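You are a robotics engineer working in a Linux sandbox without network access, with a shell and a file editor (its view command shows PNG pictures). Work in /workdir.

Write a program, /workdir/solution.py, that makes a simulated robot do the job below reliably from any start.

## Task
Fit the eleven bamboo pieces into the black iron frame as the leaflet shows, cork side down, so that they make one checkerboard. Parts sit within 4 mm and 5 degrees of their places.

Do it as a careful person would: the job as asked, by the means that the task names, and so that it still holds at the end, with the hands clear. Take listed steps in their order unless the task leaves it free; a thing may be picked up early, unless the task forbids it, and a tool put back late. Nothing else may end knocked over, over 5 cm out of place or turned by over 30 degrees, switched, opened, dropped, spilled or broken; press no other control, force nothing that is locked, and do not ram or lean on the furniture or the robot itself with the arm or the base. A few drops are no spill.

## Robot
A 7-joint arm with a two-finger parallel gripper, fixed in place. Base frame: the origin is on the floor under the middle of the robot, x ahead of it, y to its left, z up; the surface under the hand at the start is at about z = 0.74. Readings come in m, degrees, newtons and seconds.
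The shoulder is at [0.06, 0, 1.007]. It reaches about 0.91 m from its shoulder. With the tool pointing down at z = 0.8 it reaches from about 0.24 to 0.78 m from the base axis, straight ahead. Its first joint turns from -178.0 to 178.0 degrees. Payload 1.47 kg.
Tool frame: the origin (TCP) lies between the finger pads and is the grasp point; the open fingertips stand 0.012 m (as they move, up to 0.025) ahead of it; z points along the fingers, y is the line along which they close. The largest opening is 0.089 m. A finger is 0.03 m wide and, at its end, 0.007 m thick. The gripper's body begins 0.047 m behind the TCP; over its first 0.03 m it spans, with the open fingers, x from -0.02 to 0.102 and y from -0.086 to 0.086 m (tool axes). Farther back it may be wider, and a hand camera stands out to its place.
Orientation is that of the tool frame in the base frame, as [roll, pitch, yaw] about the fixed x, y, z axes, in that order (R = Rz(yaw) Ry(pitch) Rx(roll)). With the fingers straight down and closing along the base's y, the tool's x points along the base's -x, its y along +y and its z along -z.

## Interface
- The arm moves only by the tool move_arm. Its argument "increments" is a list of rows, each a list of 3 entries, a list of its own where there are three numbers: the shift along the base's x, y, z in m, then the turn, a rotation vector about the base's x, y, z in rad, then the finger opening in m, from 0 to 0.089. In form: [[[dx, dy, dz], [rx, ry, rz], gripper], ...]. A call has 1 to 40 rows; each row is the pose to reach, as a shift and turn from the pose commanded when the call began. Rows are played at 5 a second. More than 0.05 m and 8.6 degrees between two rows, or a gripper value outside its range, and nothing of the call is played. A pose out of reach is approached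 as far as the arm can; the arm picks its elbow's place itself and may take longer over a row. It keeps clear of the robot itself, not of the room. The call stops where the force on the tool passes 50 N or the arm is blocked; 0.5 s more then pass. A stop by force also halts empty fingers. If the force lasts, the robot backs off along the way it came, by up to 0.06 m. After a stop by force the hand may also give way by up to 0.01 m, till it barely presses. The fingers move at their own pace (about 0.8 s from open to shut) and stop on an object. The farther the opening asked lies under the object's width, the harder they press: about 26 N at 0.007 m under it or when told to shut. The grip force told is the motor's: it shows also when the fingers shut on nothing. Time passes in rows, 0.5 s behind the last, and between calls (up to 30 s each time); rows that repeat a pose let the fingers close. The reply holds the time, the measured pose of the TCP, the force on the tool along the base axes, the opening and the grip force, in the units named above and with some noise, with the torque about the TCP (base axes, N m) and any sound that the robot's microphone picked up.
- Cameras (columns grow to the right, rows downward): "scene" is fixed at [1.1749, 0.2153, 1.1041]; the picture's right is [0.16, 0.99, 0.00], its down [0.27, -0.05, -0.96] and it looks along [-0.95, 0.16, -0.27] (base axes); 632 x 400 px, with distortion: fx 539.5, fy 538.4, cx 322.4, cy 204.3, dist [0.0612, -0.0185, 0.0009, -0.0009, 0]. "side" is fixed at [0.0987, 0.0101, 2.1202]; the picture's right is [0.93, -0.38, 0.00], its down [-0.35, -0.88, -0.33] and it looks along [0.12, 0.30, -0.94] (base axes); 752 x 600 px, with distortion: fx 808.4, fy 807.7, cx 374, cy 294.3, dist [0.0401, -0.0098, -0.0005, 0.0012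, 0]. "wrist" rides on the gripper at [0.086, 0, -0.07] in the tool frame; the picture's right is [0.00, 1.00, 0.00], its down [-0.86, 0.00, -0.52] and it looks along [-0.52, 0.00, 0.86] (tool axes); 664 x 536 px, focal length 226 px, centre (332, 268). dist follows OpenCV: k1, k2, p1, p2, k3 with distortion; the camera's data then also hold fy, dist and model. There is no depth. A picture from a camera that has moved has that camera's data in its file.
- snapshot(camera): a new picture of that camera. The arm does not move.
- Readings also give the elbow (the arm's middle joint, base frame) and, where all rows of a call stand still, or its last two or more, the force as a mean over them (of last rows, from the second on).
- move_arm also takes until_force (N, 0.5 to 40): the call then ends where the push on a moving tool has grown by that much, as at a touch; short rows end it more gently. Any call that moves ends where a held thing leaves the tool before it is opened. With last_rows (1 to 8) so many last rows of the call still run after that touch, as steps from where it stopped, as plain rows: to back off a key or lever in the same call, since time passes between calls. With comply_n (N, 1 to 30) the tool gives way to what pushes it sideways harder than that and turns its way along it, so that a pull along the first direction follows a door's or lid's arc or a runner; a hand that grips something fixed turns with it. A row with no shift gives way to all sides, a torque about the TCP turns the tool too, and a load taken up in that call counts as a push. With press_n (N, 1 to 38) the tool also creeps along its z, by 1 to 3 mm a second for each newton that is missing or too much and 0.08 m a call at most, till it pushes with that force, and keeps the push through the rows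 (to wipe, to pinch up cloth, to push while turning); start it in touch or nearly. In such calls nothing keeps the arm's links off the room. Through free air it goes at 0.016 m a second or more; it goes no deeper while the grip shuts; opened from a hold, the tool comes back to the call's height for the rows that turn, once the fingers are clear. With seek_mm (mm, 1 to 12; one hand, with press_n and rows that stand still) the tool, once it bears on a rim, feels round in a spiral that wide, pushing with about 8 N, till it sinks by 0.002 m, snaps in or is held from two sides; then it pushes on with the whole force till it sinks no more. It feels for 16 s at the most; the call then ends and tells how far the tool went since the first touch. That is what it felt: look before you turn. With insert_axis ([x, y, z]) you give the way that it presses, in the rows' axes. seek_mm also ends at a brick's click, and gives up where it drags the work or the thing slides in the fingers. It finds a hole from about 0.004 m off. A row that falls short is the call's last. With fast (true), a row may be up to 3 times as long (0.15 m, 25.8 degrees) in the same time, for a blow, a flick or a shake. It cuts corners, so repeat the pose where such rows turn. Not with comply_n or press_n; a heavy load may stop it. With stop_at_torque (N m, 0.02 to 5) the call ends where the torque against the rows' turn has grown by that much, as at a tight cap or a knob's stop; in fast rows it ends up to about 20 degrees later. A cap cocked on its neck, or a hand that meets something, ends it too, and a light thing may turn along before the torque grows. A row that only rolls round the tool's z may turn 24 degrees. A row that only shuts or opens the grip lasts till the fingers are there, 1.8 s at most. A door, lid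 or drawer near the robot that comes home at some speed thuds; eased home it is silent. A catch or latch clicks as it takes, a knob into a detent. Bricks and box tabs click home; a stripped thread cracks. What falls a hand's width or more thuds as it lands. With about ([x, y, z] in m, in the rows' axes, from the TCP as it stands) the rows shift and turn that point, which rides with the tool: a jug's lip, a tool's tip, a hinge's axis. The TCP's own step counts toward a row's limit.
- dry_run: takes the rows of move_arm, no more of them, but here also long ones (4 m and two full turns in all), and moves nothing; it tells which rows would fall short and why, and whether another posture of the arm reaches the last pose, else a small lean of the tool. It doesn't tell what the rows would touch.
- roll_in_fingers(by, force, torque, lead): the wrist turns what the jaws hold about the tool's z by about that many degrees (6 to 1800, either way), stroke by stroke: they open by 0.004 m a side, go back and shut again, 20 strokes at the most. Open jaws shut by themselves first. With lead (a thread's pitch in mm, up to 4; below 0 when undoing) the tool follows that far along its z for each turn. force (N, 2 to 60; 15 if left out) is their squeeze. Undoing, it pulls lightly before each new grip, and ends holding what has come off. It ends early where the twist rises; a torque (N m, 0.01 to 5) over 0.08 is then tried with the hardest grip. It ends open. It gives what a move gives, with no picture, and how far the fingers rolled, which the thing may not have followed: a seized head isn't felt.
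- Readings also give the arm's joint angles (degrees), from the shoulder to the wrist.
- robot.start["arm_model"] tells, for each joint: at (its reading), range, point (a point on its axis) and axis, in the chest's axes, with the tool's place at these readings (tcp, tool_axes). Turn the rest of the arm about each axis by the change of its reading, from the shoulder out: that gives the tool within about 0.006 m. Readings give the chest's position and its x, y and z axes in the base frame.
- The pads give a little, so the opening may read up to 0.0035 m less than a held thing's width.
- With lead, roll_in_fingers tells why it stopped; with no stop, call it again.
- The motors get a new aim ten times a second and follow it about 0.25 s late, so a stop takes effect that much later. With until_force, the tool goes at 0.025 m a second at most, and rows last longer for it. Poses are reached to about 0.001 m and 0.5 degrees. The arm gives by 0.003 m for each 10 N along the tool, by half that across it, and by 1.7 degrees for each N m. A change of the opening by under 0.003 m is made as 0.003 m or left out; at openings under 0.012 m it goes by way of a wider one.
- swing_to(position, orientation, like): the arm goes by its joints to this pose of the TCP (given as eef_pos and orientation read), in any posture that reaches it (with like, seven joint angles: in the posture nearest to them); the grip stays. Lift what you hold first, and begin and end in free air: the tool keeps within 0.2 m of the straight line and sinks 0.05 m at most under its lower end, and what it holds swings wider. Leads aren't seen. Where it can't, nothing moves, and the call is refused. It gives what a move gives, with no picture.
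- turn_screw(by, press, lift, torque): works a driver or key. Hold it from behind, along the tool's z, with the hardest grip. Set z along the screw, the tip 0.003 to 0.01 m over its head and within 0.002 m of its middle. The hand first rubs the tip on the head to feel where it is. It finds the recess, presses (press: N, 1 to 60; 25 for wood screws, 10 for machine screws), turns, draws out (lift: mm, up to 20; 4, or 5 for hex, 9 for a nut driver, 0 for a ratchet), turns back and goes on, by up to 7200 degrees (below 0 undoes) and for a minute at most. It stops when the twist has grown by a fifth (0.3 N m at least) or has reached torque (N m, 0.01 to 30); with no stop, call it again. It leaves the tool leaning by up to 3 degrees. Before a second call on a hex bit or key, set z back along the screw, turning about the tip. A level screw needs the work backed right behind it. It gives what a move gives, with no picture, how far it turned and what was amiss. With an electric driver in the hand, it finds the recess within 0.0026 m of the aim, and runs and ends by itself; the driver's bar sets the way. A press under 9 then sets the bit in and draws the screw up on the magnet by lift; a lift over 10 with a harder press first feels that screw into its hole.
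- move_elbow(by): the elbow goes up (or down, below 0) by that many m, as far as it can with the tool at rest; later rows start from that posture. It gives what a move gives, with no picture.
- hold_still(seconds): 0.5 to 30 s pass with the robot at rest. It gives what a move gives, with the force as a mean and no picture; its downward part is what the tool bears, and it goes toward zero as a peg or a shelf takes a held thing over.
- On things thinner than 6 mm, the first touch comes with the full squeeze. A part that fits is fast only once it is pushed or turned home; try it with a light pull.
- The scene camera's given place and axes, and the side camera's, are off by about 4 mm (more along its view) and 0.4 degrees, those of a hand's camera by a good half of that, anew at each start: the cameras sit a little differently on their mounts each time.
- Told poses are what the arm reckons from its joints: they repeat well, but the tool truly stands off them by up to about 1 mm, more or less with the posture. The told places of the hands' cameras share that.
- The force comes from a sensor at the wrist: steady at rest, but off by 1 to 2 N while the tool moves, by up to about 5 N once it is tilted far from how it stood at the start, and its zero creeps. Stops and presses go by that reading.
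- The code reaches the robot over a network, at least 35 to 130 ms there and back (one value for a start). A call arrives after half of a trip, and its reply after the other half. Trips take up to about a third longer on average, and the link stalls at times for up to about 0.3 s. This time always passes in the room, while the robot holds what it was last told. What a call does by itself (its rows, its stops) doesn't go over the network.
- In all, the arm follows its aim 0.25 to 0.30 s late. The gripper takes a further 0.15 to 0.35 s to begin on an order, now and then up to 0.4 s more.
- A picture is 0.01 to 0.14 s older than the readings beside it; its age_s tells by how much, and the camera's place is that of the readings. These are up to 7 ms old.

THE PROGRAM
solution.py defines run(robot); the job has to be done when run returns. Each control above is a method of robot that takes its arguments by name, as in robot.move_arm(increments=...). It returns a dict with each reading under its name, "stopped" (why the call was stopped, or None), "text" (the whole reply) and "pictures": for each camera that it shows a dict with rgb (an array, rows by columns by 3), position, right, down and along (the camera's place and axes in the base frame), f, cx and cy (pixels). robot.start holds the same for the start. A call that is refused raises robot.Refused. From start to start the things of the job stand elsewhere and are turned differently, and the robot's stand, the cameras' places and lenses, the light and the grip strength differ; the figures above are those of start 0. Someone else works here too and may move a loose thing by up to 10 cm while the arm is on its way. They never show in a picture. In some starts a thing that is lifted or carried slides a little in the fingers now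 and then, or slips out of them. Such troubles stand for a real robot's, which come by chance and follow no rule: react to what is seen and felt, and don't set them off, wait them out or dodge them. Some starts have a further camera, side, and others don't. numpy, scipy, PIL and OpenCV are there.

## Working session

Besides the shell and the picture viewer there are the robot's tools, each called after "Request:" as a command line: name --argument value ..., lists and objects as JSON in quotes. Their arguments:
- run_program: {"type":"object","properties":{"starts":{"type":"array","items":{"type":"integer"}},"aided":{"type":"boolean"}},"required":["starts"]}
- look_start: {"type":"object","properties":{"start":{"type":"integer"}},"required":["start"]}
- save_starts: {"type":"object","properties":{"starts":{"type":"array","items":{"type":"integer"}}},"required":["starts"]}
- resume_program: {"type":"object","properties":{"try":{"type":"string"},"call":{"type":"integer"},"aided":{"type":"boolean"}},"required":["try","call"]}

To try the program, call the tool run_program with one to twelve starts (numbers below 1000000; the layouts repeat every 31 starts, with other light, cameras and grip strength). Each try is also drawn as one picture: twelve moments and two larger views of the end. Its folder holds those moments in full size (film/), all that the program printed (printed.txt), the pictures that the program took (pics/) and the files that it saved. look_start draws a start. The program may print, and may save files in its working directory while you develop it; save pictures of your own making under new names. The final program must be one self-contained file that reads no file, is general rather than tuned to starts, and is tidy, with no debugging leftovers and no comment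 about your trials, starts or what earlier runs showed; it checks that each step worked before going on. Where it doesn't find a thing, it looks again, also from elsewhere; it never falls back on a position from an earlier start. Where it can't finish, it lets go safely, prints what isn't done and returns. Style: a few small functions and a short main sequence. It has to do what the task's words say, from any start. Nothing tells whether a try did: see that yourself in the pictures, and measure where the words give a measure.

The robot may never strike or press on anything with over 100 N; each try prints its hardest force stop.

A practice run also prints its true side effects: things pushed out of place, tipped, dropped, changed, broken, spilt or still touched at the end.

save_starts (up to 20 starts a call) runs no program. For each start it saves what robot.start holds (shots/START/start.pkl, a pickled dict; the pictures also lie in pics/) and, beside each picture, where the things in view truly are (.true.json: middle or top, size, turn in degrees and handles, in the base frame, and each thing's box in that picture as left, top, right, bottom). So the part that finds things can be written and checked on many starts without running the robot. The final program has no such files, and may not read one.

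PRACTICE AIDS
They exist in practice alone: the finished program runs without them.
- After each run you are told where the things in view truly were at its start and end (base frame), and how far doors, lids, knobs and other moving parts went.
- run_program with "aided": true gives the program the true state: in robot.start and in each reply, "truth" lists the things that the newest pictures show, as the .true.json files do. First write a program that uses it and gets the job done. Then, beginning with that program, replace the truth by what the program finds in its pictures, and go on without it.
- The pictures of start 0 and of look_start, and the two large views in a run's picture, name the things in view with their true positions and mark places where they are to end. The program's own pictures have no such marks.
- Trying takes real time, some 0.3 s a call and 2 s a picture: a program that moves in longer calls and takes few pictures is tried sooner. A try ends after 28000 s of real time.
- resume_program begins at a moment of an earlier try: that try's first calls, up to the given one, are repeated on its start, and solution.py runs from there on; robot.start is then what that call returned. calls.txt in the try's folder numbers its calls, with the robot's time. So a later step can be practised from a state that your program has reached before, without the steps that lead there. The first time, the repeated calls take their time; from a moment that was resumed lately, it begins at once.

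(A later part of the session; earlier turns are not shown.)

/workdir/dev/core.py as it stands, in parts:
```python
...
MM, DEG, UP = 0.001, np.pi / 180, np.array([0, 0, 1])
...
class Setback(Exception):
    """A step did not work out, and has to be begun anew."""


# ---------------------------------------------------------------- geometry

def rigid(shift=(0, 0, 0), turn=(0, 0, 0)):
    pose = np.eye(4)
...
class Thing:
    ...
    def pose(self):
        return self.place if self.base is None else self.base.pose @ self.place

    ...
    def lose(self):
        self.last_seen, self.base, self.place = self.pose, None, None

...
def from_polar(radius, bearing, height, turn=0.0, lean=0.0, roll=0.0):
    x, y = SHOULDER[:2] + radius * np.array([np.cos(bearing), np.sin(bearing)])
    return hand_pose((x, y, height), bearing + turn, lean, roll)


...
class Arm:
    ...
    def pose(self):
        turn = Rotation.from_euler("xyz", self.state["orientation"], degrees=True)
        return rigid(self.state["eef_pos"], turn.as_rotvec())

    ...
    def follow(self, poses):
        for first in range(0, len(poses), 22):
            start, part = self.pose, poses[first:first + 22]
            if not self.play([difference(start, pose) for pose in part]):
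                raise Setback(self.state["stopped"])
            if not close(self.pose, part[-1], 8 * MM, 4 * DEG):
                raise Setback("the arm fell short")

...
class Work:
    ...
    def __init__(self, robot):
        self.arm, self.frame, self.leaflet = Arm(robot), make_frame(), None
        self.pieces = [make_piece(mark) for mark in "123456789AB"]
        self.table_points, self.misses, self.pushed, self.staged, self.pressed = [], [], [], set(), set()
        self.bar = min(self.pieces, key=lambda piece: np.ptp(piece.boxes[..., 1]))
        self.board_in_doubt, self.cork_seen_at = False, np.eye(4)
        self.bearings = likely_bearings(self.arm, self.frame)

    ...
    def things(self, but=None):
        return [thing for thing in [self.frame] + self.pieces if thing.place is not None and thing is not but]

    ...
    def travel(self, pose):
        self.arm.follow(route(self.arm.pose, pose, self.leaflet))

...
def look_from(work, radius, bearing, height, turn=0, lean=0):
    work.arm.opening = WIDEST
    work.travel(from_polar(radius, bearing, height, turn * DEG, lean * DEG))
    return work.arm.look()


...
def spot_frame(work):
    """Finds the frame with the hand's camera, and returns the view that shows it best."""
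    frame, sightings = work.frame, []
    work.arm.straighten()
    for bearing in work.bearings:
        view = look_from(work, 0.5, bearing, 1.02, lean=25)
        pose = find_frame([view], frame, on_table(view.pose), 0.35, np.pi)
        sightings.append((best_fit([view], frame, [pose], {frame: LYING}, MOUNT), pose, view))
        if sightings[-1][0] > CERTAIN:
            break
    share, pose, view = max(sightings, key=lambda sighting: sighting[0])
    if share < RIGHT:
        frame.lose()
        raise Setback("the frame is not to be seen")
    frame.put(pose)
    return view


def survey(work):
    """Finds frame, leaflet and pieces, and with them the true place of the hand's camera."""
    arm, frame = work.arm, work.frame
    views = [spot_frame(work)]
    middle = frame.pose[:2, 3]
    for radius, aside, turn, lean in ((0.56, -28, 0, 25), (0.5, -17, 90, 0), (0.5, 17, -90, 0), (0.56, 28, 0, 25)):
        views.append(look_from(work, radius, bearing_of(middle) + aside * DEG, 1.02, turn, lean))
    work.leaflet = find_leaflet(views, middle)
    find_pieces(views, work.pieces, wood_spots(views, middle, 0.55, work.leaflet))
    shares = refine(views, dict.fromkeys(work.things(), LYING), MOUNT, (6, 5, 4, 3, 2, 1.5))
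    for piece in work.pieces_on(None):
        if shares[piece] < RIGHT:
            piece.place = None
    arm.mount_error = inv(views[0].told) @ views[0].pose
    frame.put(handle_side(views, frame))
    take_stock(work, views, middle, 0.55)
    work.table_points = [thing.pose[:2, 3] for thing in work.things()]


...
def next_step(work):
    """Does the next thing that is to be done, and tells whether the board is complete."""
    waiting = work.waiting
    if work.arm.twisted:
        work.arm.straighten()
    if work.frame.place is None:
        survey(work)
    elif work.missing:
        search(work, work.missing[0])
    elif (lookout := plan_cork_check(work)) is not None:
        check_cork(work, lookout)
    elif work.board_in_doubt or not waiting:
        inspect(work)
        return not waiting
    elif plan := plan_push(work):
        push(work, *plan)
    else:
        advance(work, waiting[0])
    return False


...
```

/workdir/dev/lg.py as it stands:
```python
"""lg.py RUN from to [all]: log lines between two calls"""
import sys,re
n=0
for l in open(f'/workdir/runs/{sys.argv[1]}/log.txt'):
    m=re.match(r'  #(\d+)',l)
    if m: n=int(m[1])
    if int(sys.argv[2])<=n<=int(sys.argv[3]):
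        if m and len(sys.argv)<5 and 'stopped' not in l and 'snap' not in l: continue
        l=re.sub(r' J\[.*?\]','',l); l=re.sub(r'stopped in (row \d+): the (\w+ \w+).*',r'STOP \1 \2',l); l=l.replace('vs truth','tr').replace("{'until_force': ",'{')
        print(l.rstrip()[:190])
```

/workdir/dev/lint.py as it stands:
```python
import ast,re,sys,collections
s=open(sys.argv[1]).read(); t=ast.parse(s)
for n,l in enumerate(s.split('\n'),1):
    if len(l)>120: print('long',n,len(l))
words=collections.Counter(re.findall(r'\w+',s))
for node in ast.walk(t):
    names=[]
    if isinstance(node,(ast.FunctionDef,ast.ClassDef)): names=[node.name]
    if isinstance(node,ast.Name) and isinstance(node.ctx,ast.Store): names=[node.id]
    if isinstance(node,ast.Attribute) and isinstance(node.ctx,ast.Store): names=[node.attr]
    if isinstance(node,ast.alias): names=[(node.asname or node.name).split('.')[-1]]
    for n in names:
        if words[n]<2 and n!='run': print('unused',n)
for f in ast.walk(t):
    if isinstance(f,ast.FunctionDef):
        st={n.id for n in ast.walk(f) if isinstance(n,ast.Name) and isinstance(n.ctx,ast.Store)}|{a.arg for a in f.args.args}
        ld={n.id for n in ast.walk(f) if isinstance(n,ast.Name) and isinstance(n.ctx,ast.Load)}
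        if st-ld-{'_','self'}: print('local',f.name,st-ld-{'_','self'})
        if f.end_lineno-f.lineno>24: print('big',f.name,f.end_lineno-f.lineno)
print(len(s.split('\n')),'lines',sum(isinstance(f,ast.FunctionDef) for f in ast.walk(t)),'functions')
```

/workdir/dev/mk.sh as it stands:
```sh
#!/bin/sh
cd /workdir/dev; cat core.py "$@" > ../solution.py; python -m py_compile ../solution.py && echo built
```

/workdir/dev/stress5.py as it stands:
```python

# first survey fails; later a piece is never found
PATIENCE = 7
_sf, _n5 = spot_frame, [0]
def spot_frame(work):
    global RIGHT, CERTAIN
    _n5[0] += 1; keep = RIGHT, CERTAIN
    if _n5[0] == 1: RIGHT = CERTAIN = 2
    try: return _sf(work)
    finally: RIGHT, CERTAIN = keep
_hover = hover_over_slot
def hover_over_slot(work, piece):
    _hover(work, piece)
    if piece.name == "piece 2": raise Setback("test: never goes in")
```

Request:
run_program --starts '[420,435]' --aided true

```text
start 420: the program ran to its end; ended at 300 s after 142 calls; force stops 0; side effects: none; picture: runs/034_start420/film.png
truly, at the start (base frame, m): iron frame middle [0.41, 0.565, 0.749], turned 0.0 degrees; long bamboo piece middle [0.312, 0.355, 0.75], turned -134.0 degrees; square bamboo piece middle [0.501, 0.365, 0.75], turned 39.0 degrees; corner bamboo piece middle [0.669, 0.354, 0.75], turned -96.0 degrees; hooked bamboo piece middle [0.416, 0.349, 0.75], turned 33.0 degrees; stepped bamboo piece middle [0.612, 0.476, 0.75], turned -34.0 degrees; tee bamboo piece middle [0.233, 0.52, 0.75], turned 167.0 degrees; notched bamboo piece middle [0.621, 0.59, 0.75], turned 57.0 degrees; thick bamboo piece middle [0.221, 0.613, 0.75], turned 96.0 degrees; zigzag bamboo piece middle [0.122, 0.677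, 0.75], turned -48.0 degrees; angle bamboo piece middle [0.587, 0.359, 0.75], turned 112.0 degrees; crooked bamboo piece middle [0.205, 0.375, 0.75], turned -173.0 degrees; half corn cob middle [-0.01, 0.378, 0.762], turned -10.0 degrees; corn holder middle [0.034, 0.52, 0.749], turned 160.0 degrees; corn holder middle [-0.053, 0.504, 0.749], turned 120.0 degrees
truly, at the end (base frame, m): iron frame middle [0.41, 0.565, 0.749], turned 0.0 degrees; long bamboo piece middle [0.312, 0.355, 0.75], turned -134.0 degrees; square bamboo piece middle [0.501, 0.365, 0.75], turned 39.0 degrees; corner bamboo piece middle [0.669, 0.354, 0.75], turned -96.0 degrees; hooked bamboo piece middle [0.416, 0.349, 0.75], turned 33.0 degrees; stepped bamboo piece middle [0.612, 0.476, 0.75], turned -34.0 degrees; tee bamboo piece middle [0.233, 0.52, 0.75], turned 167.0 degrees; notched bamboo piece middle [0.621, 0.59, 0.75], turned 57.0 degrees; thick bamboo piece middle [0.221, 0.613, 0.75], turned 96.0 degrees; zigzag bamboo piece middle [0.122, 0.677, 0.75], turned -48.0 degrees; angle bamboo piece middle [0.587, 0.359, 0.75], turned 112.0 degrees; crooked bamboo piece middle [0.205, 0.375, 0.75], turned -173.0 degrees
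Not done: piece 1, piece 2, piece 3, piece 4, piece 5, piece 6, piece 7, piece 8, piece 9, piece 10, piece 11. Last setback: piece 3 is not to be seen.
calls 142 seated 0 cpu 60 tilted {}

start 435: the program ran to its end; ended at 243 s after 133 calls; force stops 0; side effects: none; picture: runs/034_start435/film.png
truly, at the start (base frame, m): iron frame middle [0.562, -0.005, 0.749], turned -94.0 degrees; long bamboo piece middle [0.362, -0.038, 0.75], turned -101.0 degrees; square bamboo piece middle [0.37, -0.217, 0.75], turned -164.0 degrees; corner bamboo piece middle [0.638, -0.235, 0.75], turned 153.0 degrees; hooked bamboo piece middle [0.434, 0.144, 0.75], turned -97.0 degrees; stepped bamboo piece middle [0.342, 0.059, 0.75], turned -171.0 degrees; tee bamboo piece middle [0.41, 0.289, 0.75], turned -37.0 degrees; notched bamboo piece middle [0.593, -0.153, 0.75], turned 18.0 degrees; thick bamboo piece middle [0.54, 0.159, 0.75], turned 89.0 degrees; zigzag bamboo piece middle [0.648, 0.264, 0.75], turned -170.0 degrees; angle bamboo piece middle [0.459, -0.176, 0.75], turned -112.0 degrees; crooked bamboo piece middle [0.532, 0.268, 0.75], turned -28.0 degrees; half corn cob middle [0.378, 0.41, 0.762], turned -100.0 degrees; corn holder middle [0.521, 0.366, 0.749], turned 70.0 degrees; corn holder middle [0.504, 0.453, 0.749], turned 30.0 degrees; corn holder middle [0.616, 0.407, 0.749], turned 105.0 degrees
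truly, at the end (base frame, m): iron frame middle [0.562, -0.005, 0.749], turned -94.0 degrees; long bamboo piece middle [0.362, -0.038, 0.75], turned -101.0 degrees; square bamboo piece middle [0.37, -0.217, 0.75], turned -164.0 degrees; corner bamboo piece middle [0.638, -0.235, 0.75], turned 153.0 degrees; hooked bamboo piece middle [0.434, 0.144, 0.75], turned -97.0 degrees; stepped bamboo piece middle [0.576, 0.057, 0.758], turned -94.0 degrees; tee bamboo piece middle [0.41, 0.289, 0.75], turned -37.0 degrees; notched bamboo piece middle [0.593, -0.153, 0.75], turned 18.0 degrees; thick bamboo piece middle [0.54, 0.159, 0.75], turned 89.0 degrees; zigzag bamboo piece middle [0.507, -0.151, 0.75], turned -180.0 degrees; angle bamboo piece middle [0.459, -0.176, 0.75], turned -112.0 degrees; crooked bamboo piece middle [0.532, 0.268, 0.75], turned -28.0 degrees; leaflet middle [0.787, -0.01, 0.873], turned -90.0 degrees
Not done: piece 2, piece 3, piece 4, piece 5, piece 6, piece 7, piece 8, piece 9, piece 10, piece 11. Last setback: test: never goes in.
calls 133 seated 1 cpu 20 tilted {}
```

```bash
cd /workdir/dev; python lg.py 034_start420 1 45 all | cut -c1-260
```

```text
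  #1 move n1  t1 pos [0.1877, 0.379, 1.0751] ori [-179.8, 0.0, -180.0] g88.7/0 F[0.2, 0.0, -0.1]
  #2 move n0  t2 pos [0.1876, 0.3789, 1.0751] ori [-179.8, 0.0, -179.9] g88.7/0 F[0.1, 0.1, 0.1]
  #3 swin n0  t5 pos [0.1869, 0.3791, 1.0749] ori [179.9, 0.2, 71.3] g88.7/0 F[0.0, 0.2, -0.1]
  #4 move n6  t6 pos [0.3296, 0.4209, 1.0197] ori [-180.0, -25.1, 57.4] g88.7/0 F[0.2, 0.1, 0.0]
  #5 snapshot
    fit frame n1 0.97 moved [-0.22 0.70 -0.00 | -0.00 -0.00 -0.47]  tr [-1.  -1.4 -0. ] yaw -0.0 tilt 0 mytilt 0
  #6 move n5  t8 pos [0.2191, 0.4743, 1.0206] ori [179.8, -25.2, 71.4] g88.7/0 F[0.2, 0.3, 0.1]
  #7 snapshot
    fit frame n1 0.97 moved [-0.12 0.02 0.00 | 0.00 -0.00 -0.89]  tr [-1.1 -1.7  0. ] yaw -0.0 tilt 0 mytilt 0
  #8 move n10  t11 pos [0.4625, 0.2966, 1.02] ori [-179.6, -25.0, 36.9] g88.7/0 F[0.0, 0.2, -0.1]
  #9 snapshot
    fit frame n1 0.97 moved [-0.44 0.62 -0.00 | -0.00 -0.00 0.42]  tr [-1.6 -0.7 -0. ] yaw -0.0 tilt 0 mytilt 0
  #10 move n19  t16 pos [-0.0823, 0.4802, 1.0204] ori [179.6, -24.8, 106.4] g88.7/0 F[0.1, 0.2, -0.2]
  #11 snapshot
    fit frame n1 0.43 moved [-0.04 -0.22 0.00 | 0.00 -0.00 -0.62]  tr [-453.7 -374.3    0. ] yaw -14.3 tilt 0 mytilt 0
  #12 move n22  t21 pos [0.5276, 0.1776, 1.0195] ori [-179.6, -25.0, 20.6] g88.7/0 F[0.2, 0.1, 0.0]
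  #13 move n6  t23 pos [0.5597, 0.0128, 1.0206] ori [179.9, -25.0, 1.6] g88.7/0 F[0.0, 0.1, -0.2]
  #14 snapshot
    fit frame n1 0.22 moved [-0.63 1.84 -0.00 | -0.00 -0.00 -0.08]  tr [ 543. -742.   -0.] yaw -90.0 tilt 0 mytilt 0
  #15 move n22  t28 pos [0.0651, 0.5003, 1.0196] ori [179.5, -25.0, 89.3] g88.7/0 F[0.3, 0.3, -0.1]
  #16 move n14  t32 pos [-0.259, 0.3849, 1.0204] ori [-179.5, -25.2, 129.8] g88.7/0 F[0.1, -0.1, 0.0]
! survey setback: the arm fell short
! next_step setback: the arm fell short
 > recover
  #17 move n3  t33 pos [-0.2586, 0.3852, 1.0204] ori [-179.5, -25.2, 129.7] g88.7/0 F[0.1, 0.1, 0.0]
  #18 move n1  t34 pos [-0.2586, 0.3852, 1.0204] ori [-179.5, -25.2, 129.7] g88.7/0 F[0.2, 0.1, 0.0]
 > search
  #19 move n22  t39 pos [0.3824, 0.4292, 0.9671] ori [-179.8, -11.6, 16.5] g88.7/0 F[-0.2, 0.1, -0.1]
  #20 move n21  t44 pos [0.6059, -0.1627, 0.9202] ori [179.8, -0.3, -86.3] g88.7/0 F[0.1, 0.0, -0.1]
  #21 snapshot
  #22 move n11  t47 pos [0.5697, -0.1031, 0.9201] ori [-179.8, 0.0, -11.5] g88.7/0 F[0.1, -0.2, 0.0]
  #23 snapshot
  #24 move n12  t50 pos [0.6266, -0.064, 0.9202] ori [179.9, 0.2, 63.4] g88.7/0 F[0.2, 0.0, -0.2]
  #25 snapshot
    stock missing [('piece 1', [0.612, 0.476, 0.75], 0), ('piece 2', [0.122, 0.677, 0.75], 0), ('piece 3', [0.205, 0.375, 0.75], 0), ('piece 4', [0.621, 0.59, 0.75], 0), ('piece 5', [0.233, 
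    fit piece 1 n7 0.55 moved [-61.24 -97.21 42.14 | -0.68 -6.31 -173.77]  tr [ 289.2 -686.4   50.1] yaw -49.8 tilt 0 mytilt 4
    fit piece 1 n1 0.07 moved [5.51 -0.91 0.00 | 0.00 0.00 -1.01]  tr [ 294.8 -687.3    0. ] yaw -50.8 tilt 0 mytilt 0
  #26 move n22  t58 pos [0.4765, -0.3896, 0.9199] ori [180.0, -0.1, -101.4] g88.7/0 F[0.3, 0.0, 0.0]
  #27 move n3  t59 pos [0.4517, -0.4136, 0.9199] ori [179.9, -0.2, -116.6] g88.7/0 F[0.2, 0.0, -0.4]
  #28 snapshot
  #29 move n12  t62 pos [0.4496, -0.3446, 0.9202] ori [-179.9, 0.0, -41.5] g88.7/0 F[0.1, -0.2, -0.1]
  #30 snapshot
  #31 move n12  t65 pos [0.5176, -0.339, 0.9202] ori [180.0, 0.2, 33.6] g88.7/0 F[0.1, -0.1, -0.1]
  #32 snapshot
    stock missing [('piece 1', [0.612, 0.476, 0.75], 0), ('piece 2', [0.122, 0.677, 0.75], 0), ('piece 3', [0.205, 0.375, 0.75], 0), ('piece 4', [0.621, 0.59, 0.75], 0), ('piece 5', [0.233, 
    fit piece 1 n7 0.61 moved [-197.88 -411.58 37.39 | -76.82 115.74 -100.29]  tr [  158.8 -1008.7    32.3] yaw 42.9 tilt 0 mytilt 108
    fit piece 1 n1 0.22 moved [4.68 2.07 0.00 | -0.00 0.00 1.30]  tr [  163.7 -1006.5    10.8] yaw -56.8 tilt 0 mytilt 90
  #33 move n16  t71 pos [0.6143, 0.1334, 0.92] ori [179.9, -0.3, -56.5] g88.7/0 F[0.0, 0.0, -0.2]
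  #34 snapshot
  #35 move n12  t74 pos [0.5532, 0.165, 0.92] ori [-180.0, 0.1, 18.4] g88.7/0 F[0.3, -0.1, 0.0]
  #36 snapshot
  #37 move n12  t77 pos [0.5831, 0.2274, 0.9201] ori [-179.9, 0.1, 93.4] g88.7/0 F[0.1, 0.0, -0.1]
  #38 snapshot
    stock missing [('piece 1', [0.612, 0.476, 0.75], 0), ('piece 2', [0.122, 0.677, 0.75], 0), ('piece 3', [0.205, 0.375, 0.75], 0), ('piece 4', [0.621, 0.59, 0.75], 0), ('piece 5', [0.233, 
    fit piece 1 n2 0.73 moved [-342.04 553.57 30.51 | -41.80 -51.78 62.17]  tr [ -0.5 -35.7  33.1] yaw -2.7 tilt 0 mytilt 63
    fit piece 1 n1 0.19 moved [-1.13 0.59 0.00 | -0.00 0.00 -0.09]  tr [ -1.6 -35.1  10.8] yaw -59.5 tilt 0 mytilt 90
 > search
  #39 move n22  t85 pos [0.6148, -0.1298, 0.9194] ori [-179.8, 0.1, -71.5] g88.7/0 F[0.0, 0.1, -0.1]
  #40 move n3  t86 pos [0.6069, -0.162, 0.9201] ori [179.6, 0.0, -86.4] g88.7/0 F[0.1, -0.1, -0.2]
  #41 snapshot
  #42 move n11  t89 pos [0.5688, -0.1034, 0.9196] ori [-179.9, 0.0, -11.4] g88.7/0 F[0.3, -0.1, 0.0]
  #43 snapshot
  #44 move n11  t92 pos [0.6273, -0.0641, 0.9205] ori [-179.8, 0.1, 63.5] g88.7/0 F[0.1, -0.2, -0.1]
  #45 snapshot
    stock missing [('piece 2', [0.122, 0.677, 0.75], 0), ('piece 3', [0.205, 0.375, 0.75], 0), ('piece 4', [0.621, 0.59, 0.75], 0), ('piece 5', [0.233, 0.52, 0.75], 0), ('piece 9', [0.312, 0
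    fit piece 2 n1 0.34 moved [0.01 0.01 0.00 | -0.00 0.00 -0.00]  tr [ 840.5 -822.4    8. ] yaw -42.0 tilt 0 mytilt 0
    fit piece 2 n1 0.31 moved [0.00 -0.01 0.00 | 0.00 0.00 0.00]  tr [ 840.5 -822.5    0. ] yaw -42.0 tilt 0 mytilt 0
```

```bash
cd /workdir/dev; grep -E '^  #1[2-7] ' ../runs/034_start420/log.txt | cut -c1-260; sed -n 14,18p ../runs/034_start420/calls.txt | cut -c1-600; grep -c 'fell short' ../runs/03*/log.txt | grep -v ':0'; grep -E '^  #(8|9|1[0-9]) ' ../runs/034_start435/log.txt | cut -c1-200
```

```text
  #12 move n22  t21 pos [0.5276, 0.1776, 1.0195] ori [-179.6, -25.0, 20.6] g88.7/0 F[0.2, 0.1, 0.0] J[42, -13, -21, 130, -8, 37, 6] 
  #13 move n6  t23 pos [0.5597, 0.0128, 1.0206] ori [179.9, -25.0, 1.6] g88.7/0 F[0.0, 0.1, -0.2] J[30, -14, -27, 130, -11, 38, 8] 
  #14 snapshot
  #15 move n22  t28 pos [0.0651, 0.5003, 1.0196] ori [179.5, -25.0, 89.3] g88.7/0 F[0.3, 0.3, -0.1] J[78, -13, 11, 130, 3, 37, -2] 
  #16 move n14  t32 pos [-0.259, 0.3849, 1.0204] ori [-179.5, -25.2, 129.8] g88.7/0 F[0.1, -0.1, 0.0] J[173, -17, -41, 130, -18, 38, 13] 
  #17 move n3  t33 pos [-0.2586, 0.3852, 1.0204] ori [-179.5, -25.2, 129.7] g88.7/0 F[0.1, 0.1, 0.0] J[173, -17, -41, 130, -18, 38, 12] 
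14 22.9 s snapshot
15 28.1 s move_arm
16 32.0 s move_arm
17 33.2 s move_arm
18 34.0 s move_arm
../runs/034_start420/log.txt:2
  #8 move n10  t14 pos [0.5595, 0.0197, 1.02] ori [-179.8, -25.1, 2.5] g88.8/0 F[0.4, 0.1, 0.3] J[18, -13, -16, 131, -6, 37, 4] 
  #9 snapshot
  #10 move n19  t19 pos [0.2113, 0.4774, 1.0197] ori [180.0, -25.2, 72.2] g88.8/0 F[0.8, 1.5, 0.0] J[56, -13, 16, 130, 6, 37, -4] 
  #11 snapshot
  #12 move n22  t24 pos [0.5472, -0.1142, 1.0206] ori [-179.6, -24.9, -13.2] g88.8/0 F[0.6, -0.6, 0.7] J[11, -13, -23, 130, -8, 38, 6] 
  #13 move n6  t26 pos [0.481, -0.2693, 1.0197] ori [179.6, -24.9, -32.4] g88.8/0 F[0.4, -0.5, 0.1] J[-1, -14, -30, 130, -13, 38, 9] 
  #14 snapshot
  #15 move n22  t32 pos [0.3444, 0.4115, 1.0195] ori [179.9, -24.9, 55.4] g88.8/0 F[0.6, 1.2, 0.5] J[45, -12, 10, 130, 3, 37, -2] 
  #16 move n14  t35 pos [-0.09, 0.4774, 1.0201] ori [179.7, -25.0, 107.6] g88.8/0 F[0.4, 1.2, -0.4] J[74, -15, 32, 130, 13, 38, -9] 
  #17 snapshot
  #18 move n3  t36 pos [-0.0898, 0.4774, 1.02] ori [179.8, -25.0, 107.5] g88.8/0 F[0.6, 1.2, -0.3] J[74, -15, 32, 130, 13, 38, -9] 
  #19 move n1  t37 pos [-0.0899, 0.4774, 1.02] ori [179.8, -25.0, 107.5] g88.8/0 F[0.5, 1.2, -0.5] J[74, -15, 32, 130, 13, 38, -9] 
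```

```bash
cd /workdir/dev; cat > ed18.py <<'E'
s=open('core.py').read()
def rep(a,b):
    global s
    assert s.count(a)==1,a
    s=s.replace(a,b)
rep('''    """A step did not work out, and has to be begun anew."""
''','''    """A step did not work out, and has to be begun anew."""


class FellShort(Setback):
    """The arm met nothing, but could not go all the way."""
''')
rep('raise Setback("the arm fell short")','raise FellShort("the arm fell short")')
rep('''    work.travel(from_polar(radius, bearing, height, turn * DEG, lean * DEG))
''','''    with suppress(FellShort):
        work.travel(from_polar(radius, bearing, height, turn * DEG, lean * DEG))
''')
rep('''        frame.lose()
        raise Setback("the frame is not to be seen")''','''        raise Setback("the frame is not to be seen")''')
rep('''        self.board_in_doubt, self.cork_seen_at = False, np.eye(4)
''','''        self.surveyed, self.board_in_doubt, self.cork_seen_at = False, False, np.eye(4)
''')
rep('''    work.table_points = [thing.pose[:2, 3] for thing in work.things()]
''','''    work.table_points, work.surveyed = [thing.pose[:2, 3] for thing in work.things()], True
''')
rep("    if work.frame.place is None:\n        survey(work)","    if not work.surveyed:\n        survey(work)")
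open('core.py','w').write(s)
E
python ed18.py; python lint.py core.py; ./mk.sh trailer.py stress5.py; cp core.py core_v14.py
```

```text
big outline 27
1374 lines 138 functions
built
```

Request:
run_program --starts '[420]' --aided true

```text
start 420: the program ran to its end; ended at 281 s after 164 calls; force stops 0; side effects: none; picture: runs/035_start420/film.png
truly, at the start (base frame, m): iron frame middle [0.41, 0.565, 0.749], turned 0.0 degrees; long bamboo piece middle [0.312, 0.355, 0.75], turned -134.0 degrees; square bamboo piece middle [0.501, 0.365, 0.75], turned 39.0 degrees; corner bamboo piece middle [0.669, 0.354, 0.75], turned -96.0 degrees; hooked bamboo piece middle [0.416, 0.349, 0.75], turned 33.0 degrees; stepped bamboo piece middle [0.612, 0.476, 0.75], turned -34.0 degrees; tee bamboo piece middle [0.233, 0.52, 0.75], turned 167.0 degrees; notched bamboo piece middle [0.621, 0.59, 0.75], turned 57.0 degrees; thick bamboo piece middle [0.221, 0.613, 0.75], turned 96.0 degrees; zigzag bamboo piece middle [0.122, 0.677, 0.75], turned -48.0 degrees; angle bamboo piece middle [0.587, 0.359, 0.75], turned 112.0 degrees; crooked bamboo piece middle [0.205, 0.375, 0.75], turned -173.0 degrees; half corn cob middle [-0.01, 0.378, 0.762], turned -10.0 degrees; corn holder middle [0.034, 0.52, 0.749], turned 160.0 degrees; corn holder middle [-0.053, 0.504, 0.749], turned 120.0 degrees
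truly, at the end (base frame, m): iron frame middle [0.41, 0.565, 0.749], turned 0.0 degrees; long bamboo piece middle [0.312, 0.355, 0.75], turned -134.0 degrees; square bamboo piece middle [0.501, 0.365, 0.75], turned 39.0 degrees; corner bamboo piece middle [0.669, 0.354, 0.75], turned -96.0 degrees; hooked bamboo piece middle [0.374, 0.358, 0.75], turned 29.0 degrees; stepped bamboo piece middle [0.347, 0.574, 0.758], turned 0.0 degrees; tee bamboo piece middle [0.233, 0.52, 0.75], turned 167.0 degrees; notched bamboo piece middle [0.621, 0.59, 0.75], turned 57.0 degrees; thick bamboo piece middle [0.221, 0.613, 0.75], turned 96.0 degrees; zigzag bamboo piece middle [0.26, 0.426, 0.75], turned 0.0 degrees; angle bamboo piece middle [0.587, 0.359, 0.75], turned 112.0 degrees; crooked bamboo piece middle [0.205, 0.375, 0.75], turned -173.0 degrees; half corn cob middle [-0.01, 0.378, 0.762], turned -10.0 degrees; corn holder middle [-0.053, 0.504, 0.749], turned 120.0 degrees; leaflet middle [0.424, 0.781, 0.873], turned 1.0 degrees
Not done: piece 2, piece 3, piece 4, piece 5, piece 6, piece 7, piece 8, piece 9, piece 10, piece 11. Last setback: test: never goes in.
calls 164 seated 1 cpu 31 tilted {}
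```

```bash
cd /workdir/dev; cat mk.sh; ./mk.sh; diff core.py ../solution.py && echo same; python lint.py ../solution.py; wc -l ../solution.py
```

```text
#!/bin/sh
cd /workdir/dev; cat core.py "$@" > ../solution.py; python -m py_compile ../solution.py && echo built
built
same
big outline 27
1374 lines 138 functions
1373 ../solution.py
```

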